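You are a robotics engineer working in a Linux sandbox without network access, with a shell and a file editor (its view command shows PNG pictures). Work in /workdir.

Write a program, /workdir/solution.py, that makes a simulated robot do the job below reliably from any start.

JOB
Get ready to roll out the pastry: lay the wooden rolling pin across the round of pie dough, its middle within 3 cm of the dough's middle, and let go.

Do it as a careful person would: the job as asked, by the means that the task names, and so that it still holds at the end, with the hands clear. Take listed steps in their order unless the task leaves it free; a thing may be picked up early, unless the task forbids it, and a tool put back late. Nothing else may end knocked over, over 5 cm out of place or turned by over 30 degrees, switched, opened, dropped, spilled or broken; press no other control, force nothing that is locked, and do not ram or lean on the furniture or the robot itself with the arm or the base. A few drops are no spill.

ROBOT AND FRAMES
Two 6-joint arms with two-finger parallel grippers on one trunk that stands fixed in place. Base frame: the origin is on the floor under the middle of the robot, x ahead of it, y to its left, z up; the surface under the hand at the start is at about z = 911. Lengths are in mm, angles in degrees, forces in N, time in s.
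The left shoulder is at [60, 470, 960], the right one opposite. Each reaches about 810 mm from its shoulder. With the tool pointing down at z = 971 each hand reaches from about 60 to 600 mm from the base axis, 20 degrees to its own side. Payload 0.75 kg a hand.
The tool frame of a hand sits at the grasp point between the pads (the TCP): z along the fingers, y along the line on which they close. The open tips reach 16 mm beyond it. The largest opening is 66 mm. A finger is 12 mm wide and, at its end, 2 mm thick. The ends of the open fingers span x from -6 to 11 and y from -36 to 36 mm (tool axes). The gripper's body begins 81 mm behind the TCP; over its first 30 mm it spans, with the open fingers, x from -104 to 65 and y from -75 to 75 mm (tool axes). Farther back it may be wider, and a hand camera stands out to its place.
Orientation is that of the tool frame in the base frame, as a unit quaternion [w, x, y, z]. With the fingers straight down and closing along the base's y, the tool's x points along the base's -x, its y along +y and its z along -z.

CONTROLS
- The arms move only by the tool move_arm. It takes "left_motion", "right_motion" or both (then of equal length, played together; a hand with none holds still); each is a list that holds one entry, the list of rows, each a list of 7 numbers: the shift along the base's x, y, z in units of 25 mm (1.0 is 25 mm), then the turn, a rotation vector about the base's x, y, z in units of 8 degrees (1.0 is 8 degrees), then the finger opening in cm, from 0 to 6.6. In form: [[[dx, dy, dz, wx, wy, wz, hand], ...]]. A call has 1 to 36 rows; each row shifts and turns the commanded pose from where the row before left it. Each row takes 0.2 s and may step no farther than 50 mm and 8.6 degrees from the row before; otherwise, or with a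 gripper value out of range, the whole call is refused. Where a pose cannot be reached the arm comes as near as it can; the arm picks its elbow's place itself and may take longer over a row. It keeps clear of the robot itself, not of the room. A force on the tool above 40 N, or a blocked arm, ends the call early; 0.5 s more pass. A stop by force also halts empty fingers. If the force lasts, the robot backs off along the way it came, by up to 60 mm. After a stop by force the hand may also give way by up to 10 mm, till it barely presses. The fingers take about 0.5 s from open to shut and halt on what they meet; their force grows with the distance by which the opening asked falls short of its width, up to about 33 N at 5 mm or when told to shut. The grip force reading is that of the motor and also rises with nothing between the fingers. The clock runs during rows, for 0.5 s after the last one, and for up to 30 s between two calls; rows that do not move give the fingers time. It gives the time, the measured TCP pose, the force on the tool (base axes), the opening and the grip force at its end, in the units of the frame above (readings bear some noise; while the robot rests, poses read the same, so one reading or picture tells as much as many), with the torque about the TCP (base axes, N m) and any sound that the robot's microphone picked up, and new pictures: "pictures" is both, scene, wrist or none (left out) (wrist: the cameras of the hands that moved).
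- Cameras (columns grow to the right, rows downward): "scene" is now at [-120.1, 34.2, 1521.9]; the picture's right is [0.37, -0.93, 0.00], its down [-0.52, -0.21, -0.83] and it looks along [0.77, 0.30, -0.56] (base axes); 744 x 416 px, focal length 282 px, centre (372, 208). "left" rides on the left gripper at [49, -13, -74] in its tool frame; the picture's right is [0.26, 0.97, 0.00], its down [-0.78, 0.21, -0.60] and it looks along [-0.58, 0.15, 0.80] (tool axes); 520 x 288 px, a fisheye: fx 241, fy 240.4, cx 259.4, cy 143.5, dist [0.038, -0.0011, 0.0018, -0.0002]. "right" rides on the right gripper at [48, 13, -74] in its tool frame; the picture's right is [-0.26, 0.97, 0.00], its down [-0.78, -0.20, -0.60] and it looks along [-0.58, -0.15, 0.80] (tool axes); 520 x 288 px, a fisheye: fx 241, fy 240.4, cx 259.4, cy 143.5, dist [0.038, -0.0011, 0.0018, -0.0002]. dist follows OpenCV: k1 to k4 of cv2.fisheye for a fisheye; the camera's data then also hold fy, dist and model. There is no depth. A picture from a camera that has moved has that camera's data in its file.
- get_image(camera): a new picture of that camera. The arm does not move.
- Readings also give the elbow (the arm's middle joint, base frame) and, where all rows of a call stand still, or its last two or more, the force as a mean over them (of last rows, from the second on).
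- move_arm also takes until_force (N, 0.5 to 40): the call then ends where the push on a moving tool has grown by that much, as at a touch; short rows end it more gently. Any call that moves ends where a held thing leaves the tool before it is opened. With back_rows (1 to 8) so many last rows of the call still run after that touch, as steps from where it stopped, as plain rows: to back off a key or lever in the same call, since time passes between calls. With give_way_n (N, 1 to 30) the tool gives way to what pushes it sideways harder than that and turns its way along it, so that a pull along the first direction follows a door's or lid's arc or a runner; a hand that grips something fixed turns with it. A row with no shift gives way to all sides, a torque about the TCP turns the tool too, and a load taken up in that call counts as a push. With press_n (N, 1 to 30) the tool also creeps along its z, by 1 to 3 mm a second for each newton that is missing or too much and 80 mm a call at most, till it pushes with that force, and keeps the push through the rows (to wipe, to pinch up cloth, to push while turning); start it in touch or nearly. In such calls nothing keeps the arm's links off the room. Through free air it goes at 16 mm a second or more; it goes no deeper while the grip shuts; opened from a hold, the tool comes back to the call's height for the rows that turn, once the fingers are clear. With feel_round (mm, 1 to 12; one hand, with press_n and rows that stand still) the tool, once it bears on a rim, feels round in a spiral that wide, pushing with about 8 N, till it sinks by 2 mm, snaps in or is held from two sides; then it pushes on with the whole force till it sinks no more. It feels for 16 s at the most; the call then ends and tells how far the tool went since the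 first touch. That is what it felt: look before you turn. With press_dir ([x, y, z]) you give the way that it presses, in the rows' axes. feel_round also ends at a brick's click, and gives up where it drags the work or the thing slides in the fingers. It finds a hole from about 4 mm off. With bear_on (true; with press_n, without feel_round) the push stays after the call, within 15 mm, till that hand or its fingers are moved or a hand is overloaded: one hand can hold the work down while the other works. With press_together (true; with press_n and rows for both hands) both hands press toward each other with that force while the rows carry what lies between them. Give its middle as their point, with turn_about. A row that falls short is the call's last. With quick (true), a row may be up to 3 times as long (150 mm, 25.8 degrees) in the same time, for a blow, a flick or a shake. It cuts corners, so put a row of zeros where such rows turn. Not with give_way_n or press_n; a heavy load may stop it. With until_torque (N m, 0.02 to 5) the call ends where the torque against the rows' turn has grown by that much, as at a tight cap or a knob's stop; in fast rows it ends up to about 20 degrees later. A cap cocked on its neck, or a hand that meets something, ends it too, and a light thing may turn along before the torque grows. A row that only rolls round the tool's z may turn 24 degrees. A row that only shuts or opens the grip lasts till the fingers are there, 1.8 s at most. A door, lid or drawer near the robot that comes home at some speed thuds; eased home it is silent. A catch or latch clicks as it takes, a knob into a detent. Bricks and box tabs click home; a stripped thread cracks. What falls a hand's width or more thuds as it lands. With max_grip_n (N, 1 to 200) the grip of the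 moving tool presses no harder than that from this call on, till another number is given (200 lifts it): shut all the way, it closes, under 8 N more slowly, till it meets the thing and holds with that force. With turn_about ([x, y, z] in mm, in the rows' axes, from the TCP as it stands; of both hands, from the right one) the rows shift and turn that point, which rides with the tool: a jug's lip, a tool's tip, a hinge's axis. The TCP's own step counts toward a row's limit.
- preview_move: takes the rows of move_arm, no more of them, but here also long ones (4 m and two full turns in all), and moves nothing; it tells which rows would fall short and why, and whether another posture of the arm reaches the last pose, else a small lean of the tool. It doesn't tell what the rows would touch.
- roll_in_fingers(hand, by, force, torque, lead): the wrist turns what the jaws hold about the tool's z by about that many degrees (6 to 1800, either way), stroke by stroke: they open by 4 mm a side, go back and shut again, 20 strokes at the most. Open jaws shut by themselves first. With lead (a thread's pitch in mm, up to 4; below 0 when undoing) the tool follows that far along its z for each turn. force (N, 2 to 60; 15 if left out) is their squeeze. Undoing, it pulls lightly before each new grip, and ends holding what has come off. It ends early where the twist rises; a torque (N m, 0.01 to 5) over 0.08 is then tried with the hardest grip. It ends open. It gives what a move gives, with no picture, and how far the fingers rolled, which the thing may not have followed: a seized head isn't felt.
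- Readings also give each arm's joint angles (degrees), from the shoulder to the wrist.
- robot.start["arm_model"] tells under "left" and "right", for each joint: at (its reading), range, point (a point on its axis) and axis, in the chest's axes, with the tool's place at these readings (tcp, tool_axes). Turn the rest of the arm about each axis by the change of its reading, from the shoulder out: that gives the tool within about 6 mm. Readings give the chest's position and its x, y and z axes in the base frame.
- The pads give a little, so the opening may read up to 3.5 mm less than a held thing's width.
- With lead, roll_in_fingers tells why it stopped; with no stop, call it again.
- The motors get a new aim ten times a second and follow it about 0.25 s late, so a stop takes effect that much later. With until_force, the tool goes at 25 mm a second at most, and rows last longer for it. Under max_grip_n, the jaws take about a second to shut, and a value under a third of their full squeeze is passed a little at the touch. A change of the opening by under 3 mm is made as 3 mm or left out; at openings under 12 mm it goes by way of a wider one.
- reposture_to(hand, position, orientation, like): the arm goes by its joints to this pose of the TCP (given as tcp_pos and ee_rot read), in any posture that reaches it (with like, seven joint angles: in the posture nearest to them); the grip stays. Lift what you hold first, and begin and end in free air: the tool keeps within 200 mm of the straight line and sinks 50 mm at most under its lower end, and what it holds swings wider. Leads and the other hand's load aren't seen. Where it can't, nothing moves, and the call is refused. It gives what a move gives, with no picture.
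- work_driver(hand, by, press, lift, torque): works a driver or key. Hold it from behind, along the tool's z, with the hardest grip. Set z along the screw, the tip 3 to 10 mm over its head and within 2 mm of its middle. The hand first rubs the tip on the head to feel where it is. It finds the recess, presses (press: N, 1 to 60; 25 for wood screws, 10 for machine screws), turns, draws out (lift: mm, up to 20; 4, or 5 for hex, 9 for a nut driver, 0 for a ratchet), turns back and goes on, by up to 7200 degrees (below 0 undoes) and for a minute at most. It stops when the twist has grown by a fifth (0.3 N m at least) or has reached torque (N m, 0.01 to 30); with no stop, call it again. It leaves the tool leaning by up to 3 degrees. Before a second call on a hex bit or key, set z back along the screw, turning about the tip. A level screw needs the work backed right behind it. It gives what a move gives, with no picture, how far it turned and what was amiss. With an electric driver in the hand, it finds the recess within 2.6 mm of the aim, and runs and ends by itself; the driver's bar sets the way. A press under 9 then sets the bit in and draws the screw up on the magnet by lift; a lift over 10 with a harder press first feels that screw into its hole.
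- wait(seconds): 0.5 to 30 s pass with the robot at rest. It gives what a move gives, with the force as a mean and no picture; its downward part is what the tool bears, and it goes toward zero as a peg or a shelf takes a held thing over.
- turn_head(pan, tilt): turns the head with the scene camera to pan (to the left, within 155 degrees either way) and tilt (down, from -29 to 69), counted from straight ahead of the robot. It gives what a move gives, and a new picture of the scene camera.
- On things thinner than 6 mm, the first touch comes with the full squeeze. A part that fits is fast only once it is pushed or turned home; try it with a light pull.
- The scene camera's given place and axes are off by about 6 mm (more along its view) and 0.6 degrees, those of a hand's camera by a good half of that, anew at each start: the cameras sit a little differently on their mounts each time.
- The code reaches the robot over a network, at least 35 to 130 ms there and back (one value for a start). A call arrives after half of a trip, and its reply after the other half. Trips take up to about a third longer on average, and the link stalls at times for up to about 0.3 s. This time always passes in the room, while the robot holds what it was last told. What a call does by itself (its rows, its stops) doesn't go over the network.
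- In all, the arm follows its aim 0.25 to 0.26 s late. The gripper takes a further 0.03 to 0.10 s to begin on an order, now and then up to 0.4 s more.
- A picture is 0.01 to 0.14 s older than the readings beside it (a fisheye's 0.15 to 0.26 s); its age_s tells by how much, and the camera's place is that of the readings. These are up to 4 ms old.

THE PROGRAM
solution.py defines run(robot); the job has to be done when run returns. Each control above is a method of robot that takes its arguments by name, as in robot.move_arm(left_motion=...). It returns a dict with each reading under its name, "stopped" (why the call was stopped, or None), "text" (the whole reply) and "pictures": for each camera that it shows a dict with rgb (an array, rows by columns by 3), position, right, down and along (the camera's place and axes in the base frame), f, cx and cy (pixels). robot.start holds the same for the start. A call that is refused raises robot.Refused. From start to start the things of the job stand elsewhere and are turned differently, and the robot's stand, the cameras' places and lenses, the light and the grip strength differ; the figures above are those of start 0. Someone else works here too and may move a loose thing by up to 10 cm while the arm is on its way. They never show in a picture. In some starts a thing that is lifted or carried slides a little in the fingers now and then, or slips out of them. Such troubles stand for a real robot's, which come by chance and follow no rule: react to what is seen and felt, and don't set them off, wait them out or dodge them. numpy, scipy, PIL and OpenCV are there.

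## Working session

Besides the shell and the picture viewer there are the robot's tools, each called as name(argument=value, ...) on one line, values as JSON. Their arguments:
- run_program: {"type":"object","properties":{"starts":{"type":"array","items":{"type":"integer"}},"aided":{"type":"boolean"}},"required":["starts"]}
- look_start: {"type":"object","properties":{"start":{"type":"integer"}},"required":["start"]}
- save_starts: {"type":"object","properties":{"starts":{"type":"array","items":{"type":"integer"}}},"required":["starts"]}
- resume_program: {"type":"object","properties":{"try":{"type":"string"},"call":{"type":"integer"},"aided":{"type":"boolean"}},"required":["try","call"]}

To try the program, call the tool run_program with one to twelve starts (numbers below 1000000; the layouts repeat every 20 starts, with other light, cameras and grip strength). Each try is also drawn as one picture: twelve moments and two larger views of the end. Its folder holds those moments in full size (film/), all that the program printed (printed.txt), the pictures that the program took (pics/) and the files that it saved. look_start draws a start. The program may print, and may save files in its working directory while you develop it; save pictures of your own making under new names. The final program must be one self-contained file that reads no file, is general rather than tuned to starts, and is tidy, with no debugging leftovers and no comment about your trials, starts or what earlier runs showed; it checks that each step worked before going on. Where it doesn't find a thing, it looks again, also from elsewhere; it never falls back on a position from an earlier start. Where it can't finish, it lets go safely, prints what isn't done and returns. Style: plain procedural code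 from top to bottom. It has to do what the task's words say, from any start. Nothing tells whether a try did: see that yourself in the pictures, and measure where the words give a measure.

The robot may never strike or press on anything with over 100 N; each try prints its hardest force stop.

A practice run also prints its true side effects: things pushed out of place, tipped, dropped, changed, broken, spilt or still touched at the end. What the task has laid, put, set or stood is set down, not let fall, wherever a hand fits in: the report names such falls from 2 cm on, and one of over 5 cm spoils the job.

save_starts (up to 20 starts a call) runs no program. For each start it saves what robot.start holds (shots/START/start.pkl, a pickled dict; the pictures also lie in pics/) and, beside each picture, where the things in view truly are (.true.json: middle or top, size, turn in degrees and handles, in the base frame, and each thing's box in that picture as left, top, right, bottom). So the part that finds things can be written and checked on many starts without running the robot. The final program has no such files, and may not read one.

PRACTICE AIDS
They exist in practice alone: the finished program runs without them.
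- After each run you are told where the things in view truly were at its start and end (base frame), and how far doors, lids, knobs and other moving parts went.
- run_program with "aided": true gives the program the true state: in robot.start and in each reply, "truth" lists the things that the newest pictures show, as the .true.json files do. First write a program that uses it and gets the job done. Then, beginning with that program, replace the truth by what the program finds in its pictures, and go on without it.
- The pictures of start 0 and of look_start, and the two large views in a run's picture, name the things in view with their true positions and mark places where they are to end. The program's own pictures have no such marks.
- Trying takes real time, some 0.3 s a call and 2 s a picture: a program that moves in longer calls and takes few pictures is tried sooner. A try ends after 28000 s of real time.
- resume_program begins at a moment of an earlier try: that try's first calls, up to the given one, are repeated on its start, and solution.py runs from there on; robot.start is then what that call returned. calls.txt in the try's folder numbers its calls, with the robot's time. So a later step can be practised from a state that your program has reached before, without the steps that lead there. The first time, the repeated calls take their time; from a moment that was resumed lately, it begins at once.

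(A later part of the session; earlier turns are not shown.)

```bash
cd /workdir && cat solution.py | sed -n 380,730p
```

```text
        point = position + rotation.apply(corner)
        cost = cost + (point[..., 2] < DISHES_TOP_Z) * excess(-clearance(room, point), -20, 4)
    return cost


def laying_options(room, pin, dough, hands):
    """All the ways the pin could lie on the dough, and the cost of each."""
    turns, rolls = (a.ravel() for a in np.meshgrid(np.arange(-90, 91, 3.0), np.arange(-40, 41, 5.0)))
    yaws = np.clip(pin["yaw"] + turns, 15, 165)
    centre = np.array([*dough["centre"][:2], ON_DOUGH_Z])
    free = pin_clearance(room, centre, yaws)
    cost = ((yaws - pin["yaw"]) / 25) ** 2 + (rolls / (20 if hands == 2 else 12)) ** 2
    cost = cost + excess(-free, -45, 6) + np.where(free < 0, np.inf, 0)
    return {"centre": centre, "yaw": yaws, "pitch": 0.0, "roll": rolls}, cost


def plan_grips(room, pin, dough):
    """The grips, and the roll to take the pin with, that suit both the
    picking up and the laying down. None where the arms cannot do both."""
    best_cost, best = np.inf, None
    for hands in (("left", "right"), ("left",), ("right",)):
        goals, goal_cost = laying_options(room, pin, dough, len(hands))
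        places = (135, 165, 195) if len(hands) == 2 else (0,)
        choices = [[{"hand": hand, "along": place * SIDE[hand], "lean": lean,
                     "shift": np.zeros(3), "turn": Rotation.identity()}
                    for place in places for lean in (0, 10, 20, 28)] for hand in hands]
        laying = [np.array([hand_cost(room, grip, goals) + (grip["lean"] / 18) ** 2 for grip in grips])
                  for grips in choices]
        for roll in np.arange(-20, 21, 10.0):
            lying = dict(pin, yaw=np.array([pin["yaw"]]), roll=np.array([roll]))
            costs = [cost + np.array([hand_cost(room, grip, lying) for grip in grips])
                     for grips, cost in zip(choices, laying)]
            total = goal_cost + (roll / 4) ** 2 + 14 * (len(hands) == 1)
            total = total + sum(cost.min(axis=0) for cost in costs)
            goal = total.argmin()
            if total[goal] < best_cost:
                best_cost = total[goal]
                best = [grips[cost[:, goal].argmin()] for grips, cost in zip(choices, costs)], roll
    return best


def plan_goal(room, grips, pin, dough):
    """How the held pin is best laid on the dough; None if these grips cannot."""
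    goals, cost = laying_options(room, pin, dough, len(grips))
    cost = cost + sum(hand_cost(room, grip, goals) for grip in grips)
    best = cost.argmin()
    if np.isinf(cost[best]):
        return None
    return dict(goals, yaw=goals["yaw"][best], roll=goals["roll"][best])


def plan_path(room, pin, goal):
    """Poses on a bent way to above the goal that keeps the pin's ends off
    everything: low if there is such a way, else over the dishes."""
    first, last = (np.array([*p["centre"][:2], p["yaw"], p["roll"]]) for p in (pin, goal))
    aside = np.arange(-60, 61, 20)
    bends = np.array(list(itertools.product(aside, aside, np.arange(-21, 22, 7), [0])))
    share = np.linspace(0, 1, 25)[:, None]
    ways = first + (last - first) * share + 4 * share * (1 - share) * bends[:, None]
    free = pin_clearance(room, ways[..., :2], ways[..., 2])
    lengths = np.linalg.norm(np.diff(ways * [1, 1, 3, 3], axis=1), axis=2).cumsum(axis=1)
    best = (excess(-free, -45, 1).mean(axis=1) + lengths[:, -1]).argmin()
    low = free[best].min() > min(15, free[best, 0] - 3, free[best, -1] - 3)
    height = CARRY_Z if low else DISHES_TOP_Z + 45
    stops = np.linspace(0, 24, 2 + int(lengths[best, -1] // 60)).round().astype(int)
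    return [{"centre": np.array([x, y, height]), "yaw": yaw, "pitch": 0.0, "roll": roll}
            for x, y, yaw, roll in ways[best, stops]]


# ---------------------------------------------------------------- moving
# "now" always holds the robot's newest reply.

def tool_pose(now, hand):
    w, x, y, z = now[hand + "_ee_rot"]
    return np.array(now[hand + "_tcp_pos"], float), Rotation.from_quat([x, y, z, w])


def grip_poses(grips, pin, rise=0.0):
    return {grip["hand"]: hand_pose(grip, dict(pin, centre=pin["centre"] + rise * UP)) for grip in grips}


def distance_left(now, targets):
    return max(np.linalg.norm(position - tool_pose(now, hand)[0]) for hand, (position, _) in targets.items())


def move(robot, now, targets, opening, step=40.0, **options):
    """Move the hands straight to their target poses. The rows are counted from
    the readings, so each move also makes up for the lag of the one before."""
    changes = {}
    for hand, (position, rotation) in targets.items():
        here, turned = tool_pose(now, hand)
        changes[hand] = position - here, (rotation * turned.inv()).as_rotvec(degrees=True)
    length = max(max(np.linalg.norm(shift), 5 * np.linalg.norm(turn)) for shift, turn in changes.values())
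    count = int(np.clip(np.ceil(length / step), 1, 36))
    for hand, (shift, turn) in changes.items():
        row = np.r_[shift / count / 25, turn / count / 8, opening / 10]
        options[hand + "_motion"] = [[row.tolist()] * count]
    now.update(robot.move_arm(**options))


def settle(robot, now, targets, opening, step=40.0, within=4.0):
    """Move till the readings show the hands at their targets; tells whether they got near."""
    for _ in range(4):
        move(robot, now, targets, opening, step)
        pressing_down = any(now[hand + "_contact_force"][2] > 15 for hand in targets)
        if distance_left(now, targets) < within or pressing_down:
            break
    return distance_left(now, targets) < within + 10


def hold_still(robot, now, hands, opening, rows=2, **options):
    motions = {hand + "_motion": [[[0.0] * 6 + [float(opening) / 10]] * rows] for hand in hands}
    now.update(robot.move_arm(**motions, **options))


def holding(now, grips):
    """The hands whose fingers are shut on something as thick as the pin."""
    return [grip["hand"] for grip in grips if 24 < now[grip["hand"] + "_opening"] < 45]


def carry_to(robot, now, grips, pin, within):
    """Bring the held pin to a pose; tells whether it is still held and got near."""
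    for _ in range(4):
        targets = grip_poses(grips, pin)
        if len(grips) == 2:
            # The hands keep their spacing, so that they never pull against each other.
            spacing = np.linalg.norm(tool_pose(now, "left")[0] - tool_pose(now, "right")[0])
            span = targets["left"][0] - targets["right"][0]
            slack = span * (spacing / np.linalg.norm(span) - 1) / 2
            targets = {hand: (position + SIDE[hand] * slack, rotation)
                       for hand, (position, rotation) in targets.items()}
        move(robot, now, targets, 0, step=15.0)
        if len(holding(now, grips)) < len(grips):
            return False
        if distance_left(now, targets) < within:
            break
    return distance_left(now, targets) < within + 12


def set_down(robot, now, hands):
    """Lower the held pin with a light push till it sinks no more."""
    for count in range(12):
        before = {hand: tool_pose(now, hand) for hand in hands}
        hold_still(robot, now, hands, 0, rows=15, press_n=2, press_dir=[0, 0, -1])
        if count > 0 and distance_left(now, before) < 2.5:
            return


def let_go(robot, now, hands, opening):
    """Open the fingers and draw them off the pin the way they point, then upwards."""
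    hold_still(robot, now, hands, opening, rows=3)
    start = {hand: tool_pose(now, hand) for hand in hands}
    for back, rise in ((0, 14), (14, 3), (30, 5), (50, 10), (70, 70)):
        targets = {hand: (position - back * rotation.apply(UP) + rise * UP, rotation)
                   for hand, (position, rotation) in start.items()}
        move(robot, now, targets, opening, step=15.0)


# ------------------------------------------------------------- the steps
# A "scene" holds the pin, the dough and the map of the free room around them.
# A step returns what went wrong, or None.

def read_scene(picture, known_dough):
    view = make_view(picture)
    pin = find_pin(view, ON_COUNTER_Z)
    if pin is None:
        return None
    dough = known_dough and follow_dough(view, pin, known_dough) or find_dough(view, pin)
    if dough is None:
        return None
    offset = dough["centre"] - pin["centre"]
    if abs(np.cross(pin_axis(pin), offset)[2]) < DOUGH_RADIUS and np.linalg.norm(offset) < PIN_HALF:
        pin = find_pin(view, ON_DOUGH_Z) or pin
    dishes, hob = find_obstacles(view, pin, dough)
    return {"pin": pin, "dough": dough, "room": clearance_map(dishes | hob)}


def survey(robot, now, known_dough=None):
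    """Take the arms out of the way and find the things: with the head camera
    at several angles, then with each hand's camera from above the counter."""
    settle(robot, now, PARKED, WIDE_OPEN, within=30.0)
    for pan, tilt in HEAD_ANGLES:
        now.update(robot.turn_head(pan=pan, tilt=tilt))
        scene = read_scene(now["pictures"]["scene"], known_dough)
        if scene:
            return scene
    for hand, side in SIDE.items():
        lookout = np.array([300.0, 150.0 * side, 1158.0]), POINTING_DOWN
        settle(robot, now, {hand: lookout}, WIDE_OPEN, within=30.0)
        hold_still(robot, now, [hand], WIDE_OPEN, pictures="wrist")
        scene = read_scene(now["pictures"][hand], known_dough)
        settle(robot, now, PARKED, WIDE_OPEN, within=30.0)
        if scene:
            return scene
    return None


def off_centre(scene):
    return np.linalg.norm((scene["pin"]["centre"] - scene["dough"]["centre"])[:2])


def free_opening(pin):
    """Fingers that are rolled about the pin open less, to keep the lower one off the counter."""
    return np.interp(abs(pin["roll"]), [10, 25], [WIDE_OPEN, 52])


def aim_grip(now, grip, pin, lengthwise=False):
    """Correct a grip by what its hand's camera sees: across the pin and, where
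    an end is in close view, lengthwise. Tells whether the pin was seen."""
    hand = grip["hand"]
    position, rotation = tool_pose(now, hand)
    view = make_view(now["pictures"][hand])
    mount = camera_mount_error(view, position, rotation, now[hand + "_opening"])
    view["position"] = view["position"] + rotation.apply(mount)
    seen = fit_pin_from_hand(view, dict(pin, centre=pin["centre"] + grip["shift"]))
    if seen is None:
        return False
    pad, axis = position + rotation.apply(PAD), pin_axis(pin)
    skew = Rotation.from_rotvec(np.cross(axis, pin_axis(seen)))
    shift = pad + skew.inv().apply(seen["centre"] - pad) - pin["centre"]
    if not lengthwise:
        shift += ((grip["shift"] - shift) @ axis) * axis
    # One camera tells height poorly, so the counter's known height bounds it.
    shift[2] = np.clip(0.7 * shift[2], -8, 6)
    grip.update(shift=shift, turn=rotation.inv() * skew * rotation, level=seen["pitch"])
    return True


def pin_has_moved(now, pin):
    seen = fit_pin_from_head(make_view(now["pictures"]["scene"]), pin)
    return seen is not None and (np.linalg.norm(seen["centre"] - pin["centre"]) > 15
                                 or abs(seen["yaw"] - pin["yaw"]) > 4)


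def reach_for_pin(robot, now, scene, grips):
    """Bring the open fingers down around the pin in stages, with a look at each."""
    pin, hands = scene["pin"], [grip["hand"] for grip in grips]
    opening = free_opening(pin)
    if len(grips) == 1:
        # One hand has to hit the balance point, so it first looks at the pin's end.
        over_end = [dict(grips[0], along=(PIN_HALF + 25) * SIDE[hands[0]])]
        move(robot, now, grip_poses(over_end, pin, 130), opening)
        settle(robot, now, grip_poses(over_end, pin, 80), opening, within=12.0)
        hold_still(robot, now, hands, opening, pictures="wrist")
        if not aim_grip(now, grips[0], pin, lengthwise=True):
            return "the hand's camera does not see the pin's end"
    else:
        move(robot, now, grip_poses(grips, pin, 100), opening)

    if not settle(robot, now, grip_poses(grips, pin, 58), opening, step=25.0, within=9.0):
        return "the hands do not get above the pin"
    for stage in ("above", "around"):
        hold_still(robot, now, hands, opening, pictures="both")
        if pin_has_moved(now, pin):
            return "the pin has moved"
        if not all(aim_grip(now, grip, pin) for grip in grips):
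            return "a hand's camera does not see the pin"
        if stage == "above":
            settle(robot, now, grip_poses(grips, pin, 45), opening, step=15.0, within=5.0)
            move(robot, now, grip_poses(grips, pin, 10), opening, step=10.0, until_force=15)
    return None


def lift_pin(robot, now, scene, grips):
    """Shut the fingers and lift the pin. Where it tips in a single hand, it is
    put back and taken nearer to its heavy end."""
    pin, hands = scene["pin"], [grip["hand"] for grip in grips]
    raised = dict(pin, centre=np.array([*pin["centre"][:2], CARRY_Z]))
    for stride in (10, 8, 6, None):
        if not settle(robot, now, grip_poses(grips, pin), free_opening(pin), step=8.0, within=3.0):
            return "the fingers do not get around the pin"
        hold_still(robot, now, hands, 44, rows=1)
        hold_still(robot, now, hands, 0, rows=3)
        if holding(now, grips) != hands:
            return "the fingers missed the pin"
        if not carry_to(robot, now, grips, raised, within=6.0):
            return "the pin did not come up with the hands"
        if len(grips) == 2 or stride is None:
            return None
        hold_still(robot, now, hands, 0, rows=5, pictures="wrist")
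        view = make_view(now["pictures"][hands[0]])
        seen = fit_pin_from_hand(view, dict(raised, centre=raised["centre"] + grips[0]["shift"]))
        tip = seen["pitch"] - grips[0]["level"] if seen else 0
        if abs(tip) < 5:
            return None
        set_down(robot, now, hands)
        hold_still(robot, now, hands, free_opening(pin), rows=3)
        grips[0]["shift"] = grips[0]["shift"] - np.sign(tip) * stride * pin_axis(pin)


def carry_pin(robot, now, scene, grips):
    """Carry the pin to above the dough, and follow the dough if that has been moved."""
    for _ in range(5):
        view = make_view(robot.get_image(camera="scene")["pictures"]["scene"])
        seen = fit_pin_from_head(view, scene["pin"]) or scene["pin"]
        dough = follow_dough(view, seen, scene["dough"])
        if dough is None:
            return "the dough is no longer to be seen"
        scene["dough"] = dough
        if off_centre(scene) < 5:
            return None
        goal = plan_goal(scene["room"], grips, scene["pin"], dough)
        if goal is None:
            return "the dough cannot be reached with this grip"
        path = plan_path(scene["room"], scene["pin"], goal)
        for pose in path:
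            if not carry_to(robot, now, grips, pose, within=5.0 if pose is path[-1] else 12.0):
                return "the pin slipped or was held up on its way"
            scene["pin"] = pose
    return "the dough keeps moving"


def run(robot):
    now = dict(robot.start)
    problem = None
    scene = survey(robot, now)
    for _ in range(ATTEMPTS):
        if scene is None or off_centre(scene) < WELL_CENTRED:
            break
        plan = plan_grips(scene["room"], scene["pin"], scene["dough"])
        if plan is None:
            problem = "the arms cannot reach both the pin and the dough"
            break
        grips, scene["pin"]["roll"] = plan
        problem = (reach_for_pin(robot, now, scene, grips)
                   or lift_pin(robot, now, scene, grips)
                   or carry_pin(robot, now, scene, grips))
        if problem:
            print("Starting over:", problem)
        if holding(now, grips):
            set_down(robot, now, holding(now, grips))
        let_go(robot, now, [grip["hand"] for grip in grips], free_opening(scene["pin"]))
        scene = survey(robot, now, scene["dough"])

    if scene is None:
        print("Not done: the rolling pin or the dough is not to be seen.")
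    elif off_centre(scene) > TOLERANCE:
        print(f"Not done: the pin lies {off_centre(scene):.0f} mm from the dough's middle;",
              problem or "it did not stay where it was laid")
    else:
        print(f"The pin lies across the dough, {off_centre(scene):.0f} mm from its middle.")
```

run_program(starts=[200,201,202,203,204,205,206,207,208,209,210,211])

```text
start 200: the program ran to its end; ended at 54 s after 33 calls; force stops 0; side effects: none; picture: runs/017_start200/film.png
truly, at the start (base frame, mm): rolling pin middle [406.0, 145.0, 931.0], turned -90.0 degrees; pie dough middle [577.0, 127.0, 918.0]; cherry pie middle [579.0, 570.0, 939.0], turned -90.0 degrees; white pie dish middle [579.0, 570.0, 932.0], turned -90.0 degrees; baking unit top drawer middle [481.0, 240.0, 744.0], slid to 0.0 (shut 0.0, open 420.0); oven mode dial middle [224.0, -362.0, 817.0], turned to 0.0 degrees (shut 0.0, open 270.0); front left hob knob middle [388.0, -428.0, 924.0], turned to 0.0 degrees (shut 0.0, open 180.0)
truly, at the end (base frame, mm): rolling pin middle [584.0, 124.0, 945.0], turned -101.0 degrees; pie dough middle [577.0, 127.0, 918.0]; front left hob knob middle [388.0, -428.0, 924.0], turned to 0.0 degrees (shut 0.0, open 180.0); back left hob knob middle [388.0, -518.0, 924.0], turned to 0.0 degrees (shut 0.0, open 180.0); back right hob knob middle [388.0, -608.0, 924.0], turned to 0.0 degrees (shut 0.0, open 180.0); front right hob knob middle [388.0, -698.0, 924.0], turned to 0.0 degrees (shut 0.0, open 180.0); cherry pie middle [579.0, 570.0, 939.0], turned -90.0 degrees; oven mode dial middle [224.0, -362.0, 817.0], turned to 0.0 degrees (shut 0.0, open 270.0); white pie dish middle [579.0, 570.0, 932.0], turned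 -90.0 degrees; hob grate middle [624.0, -384.0, 931.0], turned -90.0 degrees; oven temperature dial middle [224.0, -702.0, 817.0], turned to 0.0 degrees (shut 0.0, open 260.0)
truly, parts that move: baking unit top drawer slides from 0 (shut) to 420 (open) mm: 0 at the start, 0 to 0 on the way, 0 at the end; oven mode dial turns from 0 (shut) to 270 (open) degrees: 0 at the start, 0 to 0 on the way, 0 at the end; front left hob knob turns from 0 (shut) to 180 (open) degrees: 0 at the start, 0 to 0 on the way, 0 at the end; back right hob knob turns from 0 (shut) to 180 (open) degrees: 0 at the start, 0 to 0 on the way, 0 at the end; front right hob knob turns from 0 (shut) to 180 (open) degrees: 0 at the start, 0 to 0 on the way, 0 at the end; oven temperature dial turns from 0 (shut) to 260 (open) degrees: 0 at the start, 0 to 0 on the way, 0 at the end; back left hob knob turns from 0 (shut) to 180 (open) degrees: 0 at the start, 0 to 0 on the way, 0 at the end; baking unit middle drawer slides from 0 (shut) to 420 (open) mm: 0 at the start, 0 to 0 on the way, 0 at the end
The pin lies across the dough, 9 mm from its middle.

start 201: the program ran to its end; ended at 56 s after 36 calls; force stops 0; side effects: none; picture: runs/017_start201/film.png
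truly, at the start (base frame, mm): rolling pin middle [391.0, -6.0, 931.0], turned -90.0 degrees; pie dough middle [669.0, -50.0, 918.0]; front left hob knob middle [388.0, -528.0, 924.0], turned to 0.0 degrees (shut 0.0, open 180.0); oven mode dial middle [224.0, -462.0, 817.0], turned to 0.0 degrees (shut 0.0, open 270.0); baking unit top drawer middle [481.0, 140.0, 744.0], slid to 0.0 (shut 0.0, open 420.0)
truly, at the end (base frame, mm): rolling pin middle [669.0, -51.0, 944.0], turned -74.0 degrees; pie dough middle [669.0, -50.0, 918.0]; front left hob knob middle [388.0, -528.0, 924.0], turned to 0.0 degrees (shut 0.0, open 180.0); back left hob knob middle [388.0, -618.0, 924.0], turned to 0.0 degrees (shut 0.0, open 180.0); back right hob knob middle [388.0, -708.0, 924.0], turned to 0.0 degrees (shut 0.0, open 180.0); oven mode dial middle [224.0, -462.0, 817.0], turned to 0.0 degrees (shut 0.0, open 270.0); cherry pie middle [575.0, 470.0, 939.0], turned -90.0 degrees; white pie dish middle [575.0, 470.0, 932.0], turned -90.0 degrees; hob grate middle [624.0, -484.0, 931.0], turned -90.0 degrees; front right hob knob middle [388.0, -798.0, 924.0], turned to 0.0 degrees (shut 0.0, open 180.0); pastry strip middle [476.0, 797.0, 916.0]
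truly, parts that move: front left hob knob turns from 0 (shut) to 180 (open) degrees: 0 at the start, 0 to 0 on the way, 0 at the end; oven mode dial turns from 0 (shut) to 270 (open) degrees: 0 at the start, 0 to 0 on the way, 0 at the end; baking unit top drawer slides from 0 (shut) to 420 (open) mm: 0 at the start, 0 to 0 on the way, 0 at the end; back left hob knob turns from 0 (shut) to 180 (open) degrees: 0 at the start, 0 to 0 on the way, 0 at the end; back right hob knob turns from 0 (shut) to 180 (open) degrees: 0 at the start, 0 to 0 on the way, 0 at the end; front right hob knob turns from 0 (shut) to 180 (open) degrees: 0 at the start, 0 to 0 on the way, 0 at the end; baking unit middle drawer slides from 0 (shut) to 420 (open) mm: 0 at the start, 0 to 0 on the way, 0 at the end
The pin lies across the dough, 4 mm from its middle.

start 202: the program ran to its end; ended at 133 s after 88 calls; force stops 0; side effects: none; picture: runs/017_start202/film.png
truly, at the start (base frame, mm): rolling pin middle [419.0, 81.0, 931.0], turned -90.0 degrees; pie dough middle [580.0, 181.0, 918.0]; cherry pie middle [485.0, 509.0, 939.0], turned -90.0 degrees; white pie dish middle [485.0, 509.0, 932.0], turned -90.0 degrees; baking unit top drawer middle [531.0, 240.0, 744.0], slid to 0.0 (shut 0.0, open 420.0); oven mode dial middle [274.0, -362.0, 817.0], turned to 0.0 degrees (shut 0.0, open 270.0)
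truly, at the end (base frame, mm): rolling pin middle [588.0, 183.0, 943.0], turned -42.0 degrees; pie dough middle [581.0, 182.0, 917.0]; back left hob knob middle [438.0, -518.0, 924.0], turned to 0.0 degrees (shut 0.0, open 180.0); front left hob knob middle [438.0, -428.0, 924.0], turned to 0.0 degrees (shut 0.0, open 180.0); cherry pie middle [485.0, 509.0, 939.0], turned -90.0 degrees; white pie dish middle [485.0, 509.0, 932.0], turned -90.0 degrees; back right hob knob middle [438.0, -608.0, 924.0], turned to 0.0 degrees (shut 0.0, open 180.0); front right hob knob middle [438.0, -698.0, 924.0], turned to 0.0 degrees (shut 0.0, open 180.0); oven mode dial middle [274.0, -362.0, 817.0], turned to 0.0 degrees (shut 0.0, open 270.0); oven temperature dial middle [274.0, -702.0, 817.0], turned to 0.0 degrees (shut 0.0, open 260.0); hob grate middle [673.0, -384.0, 931.0], turned -90.0 degrees
truly, parts that move: baking unit top drawer slides from 0 (shut) to 420 (open) mm: 0 at the start, 0 to 0 on the way, 0 at the end; oven mode dial turns from 0 (shut) to 270 (open) degrees: 0 at the start, 0 to 0 on the way, 0 at the end; back left hob knob turns from 0 (shut) to 180 (open) degrees: 0 at the start, 0 to 0 on the way, 0 at the end; front left hob knob turns from 0 (shut) to 180 (open) degrees: 0 at the start, 0 to 0 on the way, 0 at the end; back right hob knob turns from 0 (shut) to 180 (open) degrees: 0 at the start, 0 to 0 on the way, 0 at the end; front right hob knob turns from 0 (shut) to 180 (open) degrees: 0 at the start, 0 to 0 on the way, 0 at the end; oven temperature dial turns from 0 (shut) to 260 (open) degrees: 0 at the start, 0 to 0 on the way, 0 at the end
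The pin lies across the dough, 6 mm from its middle.

start 203: the program ran to its end; ended at 57 s after 34 calls; force stops 0; side effects: none; picture: runs/017_start203/film.png
truly, at the start (base frame, mm): rolling pin middle [294.0, 49.0, 931.0], turned -90.0 degrees; pie dough middle [443.0, 77.0, 918.0]; baking unit top drawer middle [481.0, 240.0, 744.0], slid to 0.0 (shut 0.0, open 420.0); oven mode dial middle [224.0, -362.0, 817.0], turned to 0.0 degrees (shut 0.0, open 270.0); front left hob knob middle [388.0, -428.0, 924.0], turned to 0.0 degrees (shut 0.0, open 180.0)
truly, at the end (base frame, mm): rolling pin middle [447.0, 80.0, 944.0], turned -112.0 degrees; pie dough middle [443.0, 77.0, 918.0]; front left hob knob middle [388.0, -428.0, 924.0], turned to 0.0 degrees (shut 0.0, open 180.0); back left hob knob middle [388.0, -518.0, 924.0], turned to 0.0 degrees (shut 0.0, open 180.0); cherry pie middle [354.0, 570.0, 939.0], turned -90.0 degrees; white pie dish middle [354.0, 570.0, 932.0], turned -90.0 degrees; back right hob knob middle [388.0, -608.0, 924.0], turned to 0.0 degrees (shut 0.0, open 180.0); front right hob knob middle [388.0, -698.0, 924.0], turned to 0.0 degrees (shut 0.0, open 180.0); oven mode dial middle [224.0, -362.0, 817.0], turned to 0.0 degrees (shut 0.0, open 270.0); flour bowl middle [599.0, 530.0, 944.0], turned -90.0 degrees; hob grate middle [623.0, -384.0, 931.0], turned -90.0 degrees; egg wash ramekin middle [559.0, 675.0, 933.0], turned -90.0 degrees; oven temperature dial middle [224.0, -702.0, 817.0], turned to 0.0 degrees (shut 0.0, open 260.0)
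truly, parts that move: baking unit top drawer slides from 0 (shut) to 420 (open) mm: 0 at the start, 0 to 0 on the way, 0 at the end; oven mode dial turns from 0 (shut) to 270 (open) degrees: 0 at the start, 0 to 0 on the way, 0 at the end; front left hob knob turns from 0 (shut) to 180 (open) degrees: 0 at the start, 0 to 0 on the way, 0 at the end; back left hob knob turns from 0 (shut) to 180 (open) degrees: 0 at the start, 0 to 0 on the way, 0 at the end; back right hob knob turns from 0 (shut) to 180 (open) degrees: 0 at the start, 0 to 0 on the way, 0 at the end; front right hob knob turns from 0 (shut) to 180 (open) degrees: 0 at the start, 0 to 0 on the way, 0 at the end; oven temperature dial turns from 0 (shut) to 260 (open) degrees: 0 at the start, 0 to 0 on the way, 0 at the end; baking unit middle drawer slides from 0 (shut) to 420 (open) mm: 0 at the start, 0 to 0 on the way, 0 at the end
The pin lies across the dough, 9 mm from its middle.

start 204: the program ran to its end; ended at 51 s after 31 calls; force stops 0; side effects: none; picture: runs/017_start204/film.png
truly, at the start (base frame, mm): rolling pin middle [342.0, 82.0, 931.0], turned -90.0 degrees; pie dough middle [494.0, 89.0, 918.0]; cherry pie middle [435.0, 515.0, 939.0], turned -90.0 degrees; white pie dish middle [435.0, 515.0, 932.0], turned -90.0 degrees; oven mode dial middle [224.0, -362.0, 817.0], turned to 0.0 degrees (shut 0.0, open 270.0); front left hob knob middle [388.0, -428.0, 924.0], turned to 0.0 degrees (shut 0.0, open 180.0); baking unit top drawer middle [481.0, 240.0, 744.0], slid to 0.0 (shut 0.0, open 420.0)
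truly, at the end (base frame, mm): rolling pin middle [504.0, 90.0, 945.0], turned -108.0 degrees; pie dough middle [494.0, 89.0, 918.0]; front left hob knob middle [388.0, -428.0, 924.0], turned to 0.0 degrees (shut 0.0, open 180.0); back left hob knob middle [388.0, -518.0, 924.0], turned to 0.0 degrees (shut 0.0, open 180.0); cherry pie middle [435.0, 515.0, 939.0], turned -90.0 degrees; white pie dish middle [435.0, 515.0, 932.0], turned -90.0 degrees; back right hob knob middle [388.0, -608.0, 924.0], turned to 0.0 degrees (shut 0.0, open 180.0); front right hob knob middle [388.0, -698.0, 924.0], turned to 0.0 degrees (shut 0.0, open 180.0); oven mode dial middle [224.0, -362.0, 817.0], turned to 0.0 degrees (shut 0.0, open 270.0); hob grate middle [624.0, -384.0, 931.0], turned -90.0 degrees; oven temperature dial middle [224.0, -702.0, 817.0], turned to 0.0 degrees (shut 0.0, open 260.0); flour bowl middle [680.0, 475.0, 944.0], turned -90.0 degrees; egg wash ramekin middle [640.0, 620.0, 933.0], turned -90.0 degrees; pastry strip middle [336.0, 842.0, 916.0]
truly, parts that move: oven mode dial turns from 0 (shut) to 270 (open) degrees: 0 at the start, 0 to 0 on the way, 0 at the end; front left hob knob turns from 0 (shut) to 180 (open) degrees: 0 at the start, 0 to 0 on the way, 0 at the end; baking unit top drawer slides from 0 (shut) to 420 (open) mm: 0 at the start, 0 to 0 on the way, 0 at the end; back left hob knob turns from 0 (shut) to 180 (open) degrees: 0 at the start, 0 to 0 on the way, 0 at the end; back right hob knob turns from 0 (shut) to 180 (open) degrees: 0 at the start, 0 to 0 on the way, 0 at the end; front right hob knob turns from 0 (shut) to 180 (open) degrees: 0 at the start, 0 to 0 on the way, 0 at the end; oven temperature dial turns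 from 0 (shut) to 260 (open) degrees: 0 at the start, 0 to 0 on the way, 0 at the end
The pin lies across the dough, 12 mm from its middle.

start 205: the program ran to its end; ended at 54 s after 35 calls; force stops 0; side effects: none; picture: runs/017_start205/film.png
truly, at the start (base frame, mm): rolling pin middle [431.0, 60.0, 931.0], turned -90.0 degrees; pie dough middle [594.0, 193.0, 918.0]; baking unit top drawer middle [481.0, 190.0, 744.0], slid to 0.0 (shut 0.0, open 420.0); cherry pie middle [483.0, 520.0, 939.0], turned -90.0 degrees; white pie dish middle [483.0, 520.0, 932.0], turned -90.0 degrees
truly, at the end (base frame, mm): rolling pin middle [600.0, 200.0, 945.0], turned -39.0 degrees; pie dough middle [594.0, 193.0, 918.0]; front left hob knob middle [388.0, -478.0, 924.0], turned to 0.0 degrees (shut 0.0, open 180.0); back left hob knob middle [388.0, -568.0, 924.0], turned to 0.0 degrees (shut 0.0, open 180.0); cherry pie middle [483.0, 520.0, 939.0], turned -90.0 degrees; back right hob knob middle [388.0, -658.0, 924.0], turned to 0.0 degrees (shut 0.0, open 180.0); white pie dish middle [483.0, 520.0, 932.0], turned -90.0 degrees; oven mode dial middle [224.0, -412.0, 817.0], turned to 0.0 degrees (shut 0.0, open 270.0); front right hob knob middle [388.0, -748.0, 924.0], turned to 0.0 degrees (shut 0.0, open 180.0); hob grate middle [624.0, -434.0, 931.0], turned -90.0 degrees
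truly, parts that move: baking unit top drawer slides from 0 (shut) to 420 (open) mm: 0 at the start, 0 to 0 on the way, 0 at the end; front left hob knob turns from 0 (shut) to 180 (open) degrees: 0 at the start, 0 to 0 on the way, 0 at the end; back left hob knob turns from 0 (shut) to 180 (open) degrees: 0 at the start, 0 to 0 on the way, 0 at the end; back right hob knob turns from 0 (shut) to 180 (open) degrees: 0 at the start, 0 to 0 on the way, 0 at the end; oven mode dial turns from 0 (shut) to 270 (open) degrees: 0 at the start, 0 to 0 on the way, 0 at the end; front right hob knob turns from 0 (shut) to 180 (open) degrees: 0 at the start, 0 to 0 on the way, 0 at the end; oven temperature dial turns from 0 (shut) to 260 (open) degrees: 0 at the start, 0 to 0 on the way, 0 at the end
The pin lies across the dough, 12 mm from its middle.

start 206: the program ran to its end; ended at 50 s after 32 calls; force stops 0; side effects: none; picture: runs/017_start206/film.png
truly, at the start (base frame, mm): rolling pin middle [333.0, 53.0, 931.0], turned -90.0 degrees; pie dough middle [554.0, 19.0, 918.0]; cherry pie middle [386.0, 470.0, 939.0], turned -90.0 degrees; white pie dish middle [386.0, 470.0, 932.0], turned -90.0 degrees; baking unit top drawer middle [481.0, 140.0, 744.0], slid to 0.0 (shut 0.0, open 420.0); flour bowl middle [631.0, 430.0, 944.0], turned -90.0 degrees
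truly, at the end (base frame, mm): rolling pin middle [561.0, 17.0, 944.0], turned -92.0 degrees; pie dough middle [554.0, 19.0, 918.0]; cherry pie middle [386.0, 470.0, 939.0], turned -90.0 degrees; white pie dish middle [386.0, 470.0, 932.0], turned -90.0 degrees; front left hob knob middle [388.0, -528.0, 924.0], turned to 0.0 degrees (shut 0.0, open 180.0); back left hob knob middle [388.0, -618.0, 924.0], turned to 0.0 degrees (shut 0.0, open 180.0); back right hob knob middle [388.0, -708.0, 924.0], turned to 0.0 degrees (shut 0.0, open 180.0); oven mode dial middle [224.0, -462.0, 817.0], turned to 0.0 degrees (shut 0.0, open 270.0); egg wash ramekin middle [591.0, 575.0, 933.0], turned -90.0 degrees; hob grate middle [623.0, -484.0, 931.0], turned -90.0 degrees; flour bowl middle [631.0, 430.0, 944.0], turned -90.0 degrees; pastry strip middle [286.0, 797.0, 916.0]; pastry strip middle [333.0, 796.0, 916.0]; pastry strip middle [378.0, 800.0, 916.0]; front right hob knob middle [388.0, -798.0, 924.0], turned to 0.0 degrees (shut 0.0, open 180.0); pastry strip middle [426.0, 797.0, 916.0]
truly, parts that move: baking unit top drawer slides from 0 (shut) to 420 (open) mm: 0 at the start, 0 to 0 on the way, 0 at the end; front left hob knob turns from 0 (shut) to 180 (open) degrees: 0 at the start, 0 to 0 on the way, 0 at the end; back left hob knob turns from 0 (shut) to 180 (open) degrees: 0 at the start, 0 to 0 on the way, 0 at the end; back right hob knob turns from 0 (shut) to 180 (open) degrees: 0 at the start, 0 to 0 on the way, 0 at the end; oven mode dial turns from 0 (shut) to 270 (open) degrees: 0 at the start, 0 to 0 on the way, 0 at the end; front right hob knob turns from 0 (shut) to 180 (open) degrees: 0 at the start, 0 to 0 on the way, 0 at the end
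The pin lies across the dough, 7 mm from its middle.

start 207: the program ran to its end; ended at 58 s after 36 calls; force stops 0; side effects: none; picture: runs/017_start207/film.png
truly, at the start (base frame, mm): rolling pin middle [300.0, 161.0, 931.0], turned -90.0 degrees; pie dough middle [599.0, 116.0, 918.0]; cherry pie middle [435.0, 631.0, 939.0], turned -90.0 degrees; front left hob knob middle [388.0, -328.0, 924.0], turned to 0.0 degrees (shut 0.0, open 180.0); white pie dish middle [435.0, 631.0, 932.0], turned -90.0 degrees; oven mode dial middle [224.0, -262.0, 817.0], turned to 0.0 degrees (shut 0.0, open 270.0); baking unit top drawer middle [481.0, 340.0, 744.0], slid to 0.0 (shut 0.0, open 420.0); flour bowl middle [680.0, 591.0, 944.0], turned -90.0 degrees; back left hob knob middle [388.0, -418.0, 924.0], turned to 0.0 degrees (shut 0.0, open 180.0); hob grate middle [623.0, -284.0, 931.0], turned -90.0 degrees
truly, at the end (base frame, mm): rolling pin middle [591.0, 117.0, 945.0], turned -131.0 degrees; pie dough middle [599.0, 116.0, 918.0]; back right hob knob middle [388.0, -508.0, 924.0], turned to 0.0 degrees (shut 0.0, open 180.0); back left hob knob middle [388.0, -418.0, 924.0], turned to 0.0 degrees (shut 0.0, open 180.0); front right hob knob middle [388.0, -598.0, 924.0], turned to 0.0 degrees (shut 0.0, open 180.0); front left hob knob middle [388.0, -328.0, 924.0], turned to 0.0 degrees (shut 0.0, open 180.0); cherry pie middle [435.0, 631.0, 939.0], turned -90.0 degrees; white pie dish middle [435.0, 631.0, 932.0], turned -90.0 degrees; oven temperature dial middle [224.0, -602.0, 817.0], turned to 0.0 degrees (shut 0.0, open 260.0); oven mode dial middle [224.0, -262.0, 817.0], turned to 0.0 degrees (shut 0.0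, open 270.0); hob grate middle [623.0, -642.0, 931.0], turned -90.0 degrees; hob grate middle [623.0, -284.0, 931.0], turned -90.0 degrees
truly, parts that move: front left hob knob turns from 0 (shut) to 180 (open) degrees: 0 at the start, 0 to 0 on the way, 0 at the end; oven mode dial turns from 0 (shut) to 270 (open) degrees: 0 at the start, 0 to 0 on the way, 0 at the end; baking unit top drawer slides from 0 (shut) to 420 (open) mm: 0 at the start, 0 to 0 on the way, 0 at the end; back left hob knob turns from 0 (shut) to 180 (open) degrees: 0 at the start, 0 to 0 on the way, 0 at the end; back right hob knob turns from 0 (shut) to 180 (open) degrees: 0 at the start, 0 to 0 on the way, 0 at the end; front right hob knob turns from 0 (shut) to 180 (open) degrees: 0 at the start, 0 to 0 on the way, 0 at the end; oven temperature dial turns from 0 (shut) to 260 (open) degrees: 0 at the start, 0 to 0 on the way, 0 at the end
The pin lies across the dough, 4 mm from its middle.

start 208: the program ran to its end; ended at 54 s after 35 calls; force stops 0; side effects: none; picture: runs/017_start208/film.png
truly, at the start (base frame, mm): rolling pin middle [425.0, 84.0, 931.0], turned -90.0 degrees; pie dough middle [587.0, 179.0, 918.0]; oven mode dial middle [224.0, -362.0, 817.0], turned to 0.0 degrees (shut 0.0, open 270.0); front left hob knob middle [388.0, -428.0, 924.0], turned to 0.0 degrees (shut 0.0, open 180.0)
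truly, at the end (base frame, mm): rolling pin middle [595.0, 185.0, 945.0], turned -107.0 degrees; pie dough middle [587.0, 179.0, 918.0]; front left hob knob middle [388.0, -428.0, 924.0], turned to 0.0 degrees (shut 0.0, open 180.0); back left hob knob middle [388.0, -518.0, 924.0], turned to 0.0 degrees (shut 0.0, open 180.0); back right hob knob middle [388.0, -608.0, 924.0], turned to 0.0 degrees (shut 0.0, open 180.0); cherry pie middle [486.0, 570.0, 939.0], turned -90.0 degrees; white pie dish middle [486.0, 570.0, 932.0], turned -90.0 degrees; front right hob knob middle [388.0, -698.0, 924.0], turned to 0.0 degrees (shut 0.0, open 180.0); oven mode dial middle [224.0, -362.0, 817.0], turned to 0.0 degrees (shut 0.0, open 270.0); hob grate middle [624.0, -384.0, 931.0], turned -90.0 degrees; oven temperature dial middle [224.0, -702.0, 817.0], turned to 0.0 degrees (shut 0.0, open 260.0)
truly, parts that move: oven mode dial turns from 0 (shut) to 270 (open) degrees: 0 at the start, 0 to 0 on the way, 0 at the end; front left hob knob turns from 0 (shut) to 180 (open) degrees: 0 at the start, 0 to 0 on the way, 0 at the end; back left hob knob turns from 0 (shut) to 180 (open) degrees: 0 at the start, 0 to 0 on the way, 0 at the end; back right hob knob turns from 0 (shut) to 180 (open) degrees: 0 at the start, 0 to 0 on the way, 0 at the end; front right hob knob turns from 0 (shut) to 180 (open) degrees: 0 at the start, 0 to 0 on the way, 0 at the end; oven temperature dial turns from 0 (shut) to 260 (open) degrees: 0 at the start, 0 to 0 on the way, 0 at the end; baking unit top drawer slides from 0 (shut) to 420 (open) mm: 0 at the start, 0 to 0 on the way, 0 at the end; baking unit middle drawer slides from 0 (shut) to 420 (open) mm: 0 at the start, 0 to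 0 on the way, 0 at the end
The pin lies across the dough, 11 mm from its middle.

start 209: the program ran to its end; ended at 60 s after 35 calls; force stops 0; side effects: none; picture: runs/017_start209/film.png
truly, at the start (base frame, mm): rolling pin middle [327.0, 148.0, 931.0], turned -90.0 degrees; pie dough middle [563.0, 88.0, 918.0]; front left hob knob middle [388.0, -378.0, 924.0], turned to 0.0 degrees (shut 0.0, open 180.0); oven mode dial middle [224.0, -312.0, 817.0], turned to 0.0 degrees (shut 0.0, open 270.0)
truly, at the end (base frame, mm): rolling pin middle [571.0, 96.0, 945.0], turned -122.0 degrees; pie dough middle [563.0, 88.0, 918.0]; back left hob knob middle [388.0, -468.0, 924.0], turned to 0.0 degrees (shut 0.0, open 180.0); back right hob knob middle [388.0, -558.0, 924.0], turned to 0.0 degrees (shut 0.0, open 180.0); front left hob knob middle [388.0, -378.0, 924.0], turned to 0.0 degrees (shut 0.0, open 180.0); cherry pie middle [377.0, 620.0, 939.0], turned -90.0 degrees; white pie dish middle [377.0, 620.0, 932.0], turned -90.0 degrees; front right hob knob middle [388.0, -648.0, 924.0], turned to 0.0 degrees (shut 0.0, open 180.0); oven mode dial middle [224.0, -312.0, 817.0], turned to 0.0 degrees (shut 0.0, open 270.0); oven temperature dial middle [224.0, -652.0, 817.0], turned to 0.0 degrees (shut 0.0, open 260.0); flour bowl middle [622.0, 580.0, 944.0], turned -90.0 degrees; hob grate middle [623.0, -334.0, 931.0], turned -90.0 degrees
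truly, parts that move: front left hob knob turns from 0 (shut) to 180 (open) degrees: 0 at the start, 0 to 0 on the way, 0 at the end; oven mode dial turns from 0 (shut) to 270 (open) degrees: 0 at the start, 0 to 0 on the way, 0 at the end; back left hob knob turns from 0 (shut) to 180 (open) degrees: 0 at the start, 0 to 0 on the way, 0 at the end; back right hob knob turns from 0 (shut) to 180 (open) degrees: 0 at the start, 0 to 0 on the way, 0 at the end; front right hob knob turns from 0 (shut) to 180 (open) degrees: 0 at the start, 0 to 0 on the way, 0 at the end; oven temperature dial turns from 0 (shut) to 260 (open) degrees: 0 at the start, 0 to 0 on the way, 0 at the end; baking unit top drawer slides from 0 (shut) to 420 (open) mm: 0 at the start, 0 to 0 on the way, 0 at the end
The pin lies across the dough, 13 mm from its middle.

start 210: the program ran to its end; ended at 54 s after 33 calls; force stops 0; side effects: none; picture: runs/017_start210/film.png
truly, at the start (base frame, mm): rolling pin middle [354.0, 161.0, 931.0], turned -90.0 degrees; pie dough middle [558.0, 78.0, 918.0]; baking unit top drawer middle [481.0, 240.0, 744.0], slid to 0.0 (shut 0.0, open 420.0); cherry pie middle [371.0, 570.0, 939.0], turned -90.0 degrees; white pie dish middle [371.0, 570.0, 932.0], turned -90.0 degrees; oven mode dial middle [224.0, -362.0, 817.0], turned to 0.0 degrees (shut 0.0, open 270.0); front left hob knob middle [388.0, -428.0, 924.0], turned to 0.0 degrees (shut 0.0, open 180.0)
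truly, at the end (base frame, mm): rolling pin middle [564.0, 71.0, 944.0], turned -101.0 degrees; pie dough middle [558.0, 78.0, 918.0]; cherry pie middle [371.0, 570.0, 939.0], turned -90.0 degrees; front left hob knob middle [388.0, -428.0, 924.0], turned to 0.0 degrees (shut 0.0, open 180.0); back left hob knob middle [388.0, -518.0, 924.0], turned to 0.0 degrees (shut 0.0, open 180.0); white pie dish middle [371.0, 570.0, 932.0], turned -90.0 degrees; back right hob knob middle [388.0, -608.0, 924.0], turned to 0.0 degrees (shut 0.0, open 180.0); front right hob knob middle [388.0, -698.0, 924.0], turned to 0.0 degrees (shut 0.0, open 180.0); oven mode dial middle [224.0, -362.0, 817.0], turned to 0.0 degrees (shut 0.0, open 270.0); flour bowl middle [616.0, 530.0, 944.0], turned -90.0 degrees; hob grate middle [623.0, -384.0, 931.0], turned -90.0 degrees; egg wash ramekin middle [576.0, 675.0, 933.0], turned -90.0 degrees; oven temperature dial middle [224.0, -702.0, 817.0], turned to 0.0 degrees (shut 0.0, open 260.0)
truly, parts that move: baking unit top drawer slides from 0 (shut) to 420 (open) mm: 0 at the start, 0 to 0 on the way, 0 at the end; oven mode dial turns from 0 (shut) to 270 (open) degrees: 0 at the start, 0 to 0 on the way, 0 at the end; front left hob knob turns from 0 (shut) to 180 (open) degrees: 0 at the start, 0 to 0 on the way, 0 at the end; back left hob knob turns from 0 (shut) to 180 (open) degrees: 0 at the start, 0 to 0 on the way, 0 at the end; back right hob knob turns from 0 (shut) to 180 (open) degrees: 0 at the start, 0 to 0 on the way, 0 at the end; front right hob knob turns from 0 (shut) to 180 (open) degrees: 0 at the start, 0 to 0 on the way, 0 at the end; oven temperature dial turns from 0 (shut) to 260 (open) degrees: 0 at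 the start, 0 to 0 on the way, 0 at the end
The pin lies across the dough, 14 mm from its middle.

start 211: the program ran to its end; ended at 51 s after 36 calls; force stops 0; side effects: none; picture: runs/017_start211/film.png
truly, at the start (base frame, mm): rolling pin middle [444.0, 116.0, 931.0], turned -90.0 degrees; pie dough middle [563.0, 249.0, 918.0]; front left hob knob middle [388.0, -428.0, 924.0], turned to 0.0 degrees (shut 0.0, open 180.0); back left hob knob middle [388.0, -518.0, 924.0], turned to 0.0 degrees (shut 0.0, open 180.0); cherry pie middle [475.0, 570.0, 939.0], turned -90.0 degrees; white pie dish middle [475.0, 570.0, 932.0], turned -90.0 degrees; back right hob knob middle [388.0, -608.0, 924.0], turned to 0.0 degrees (shut 0.0, open 180.0); front right hob knob middle [388.0, -698.0, 924.0], turned to 0.0 degrees (shut 0.0, open 180.0); oven mode dial middle [224.0, -362.0, 817.0], turned to 0.0 degrees (shut 0.0, open 270.0); hob grate middle [624.0, -384.0, 931.0], turned -90.0 degrees; flour bowl middle [720.0, 530.0, 944.0], turned -90.0 degrees; oven temperature dial middle [224.0, -702.0, 817.0], turned to 0.0 degrees (shut 0.0, open 260.0); baking unit top drawer middle [481.0, 240.0, 744.0], slid to 0.0 (shut 0.0, open 420.0)
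truly, at the end (base frame, mm): rolling pin middle [573.0, 257.0, 944.0], turned -42.0 degrees; pie dough middle [563.0, 249.0, 918.0]; front left hob knob middle [388.0, -428.0, 924.0], turned to 0.0 degrees (shut 0.0, open 180.0); back left hob knob middle [388.0, -518.0, 924.0], turned to 0.0 degrees (shut 0.0, open 180.0); back right hob knob middle [388.0, -608.0, 924.0], turned to 0.0 degrees (shut 0.0, open 180.0); cherry pie middle [475.0, 570.0, 939.0], turned -90.0 degrees; white pie dish middle [475.0, 570.0, 932.0], turned -90.0 degrees; front right hob knob middle [388.0, -698.0, 924.0], turned to 0.0 degrees (shut 0.0, open 180.0); oven mode dial middle [224.0, -362.0, 817.0], turned to 0.0 degrees (shut 0.0, open 270.0); hob grate middle [624.0, -384.0, 931.0], turned -90.0 degrees; oven temperature dial middle [224.0, -702.0, 817.0], turned to 0.0 degrees (shut 0.0, open 260.0)
truly, parts that move: front left hob knob turns from 0 (shut) to 180 (open) degrees: 0 at the start, 0 to 0 on the way, 0 at the end; back left hob knob turns from 0 (shut) to 180 (open) degrees: 0 at the start, 0 to 0 on the way, 0 at the end; back right hob knob turns from 0 (shut) to 180 (open) degrees: 0 at the start, 0 to 0 on the way, 0 at the end; front right hob knob turns from 0 (shut) to 180 (open) degrees: 0 at the start, 0 to 0 on the way, 0 at the end; oven mode dial turns from 0 (shut) to 270 (open) degrees: 0 at the start, 0 to 0 on the way, 0 at the end; oven temperature dial turns from 0 (shut) to 260 (open) degrees: 0 at the start, 0 to 0 on the way, 0 at the end; baking unit top drawer slides from 0 (shut) to 420 (open) mm: 0 at the start, 0 to 0 on the way, 0 at the end; baking unit middle drawer slides from 0 (shut) to 420 (open) mm: 0 at the start, 0 to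 0 on the way, 0 at the end
The pin lies across the dough, 13 mm from its middle.
```

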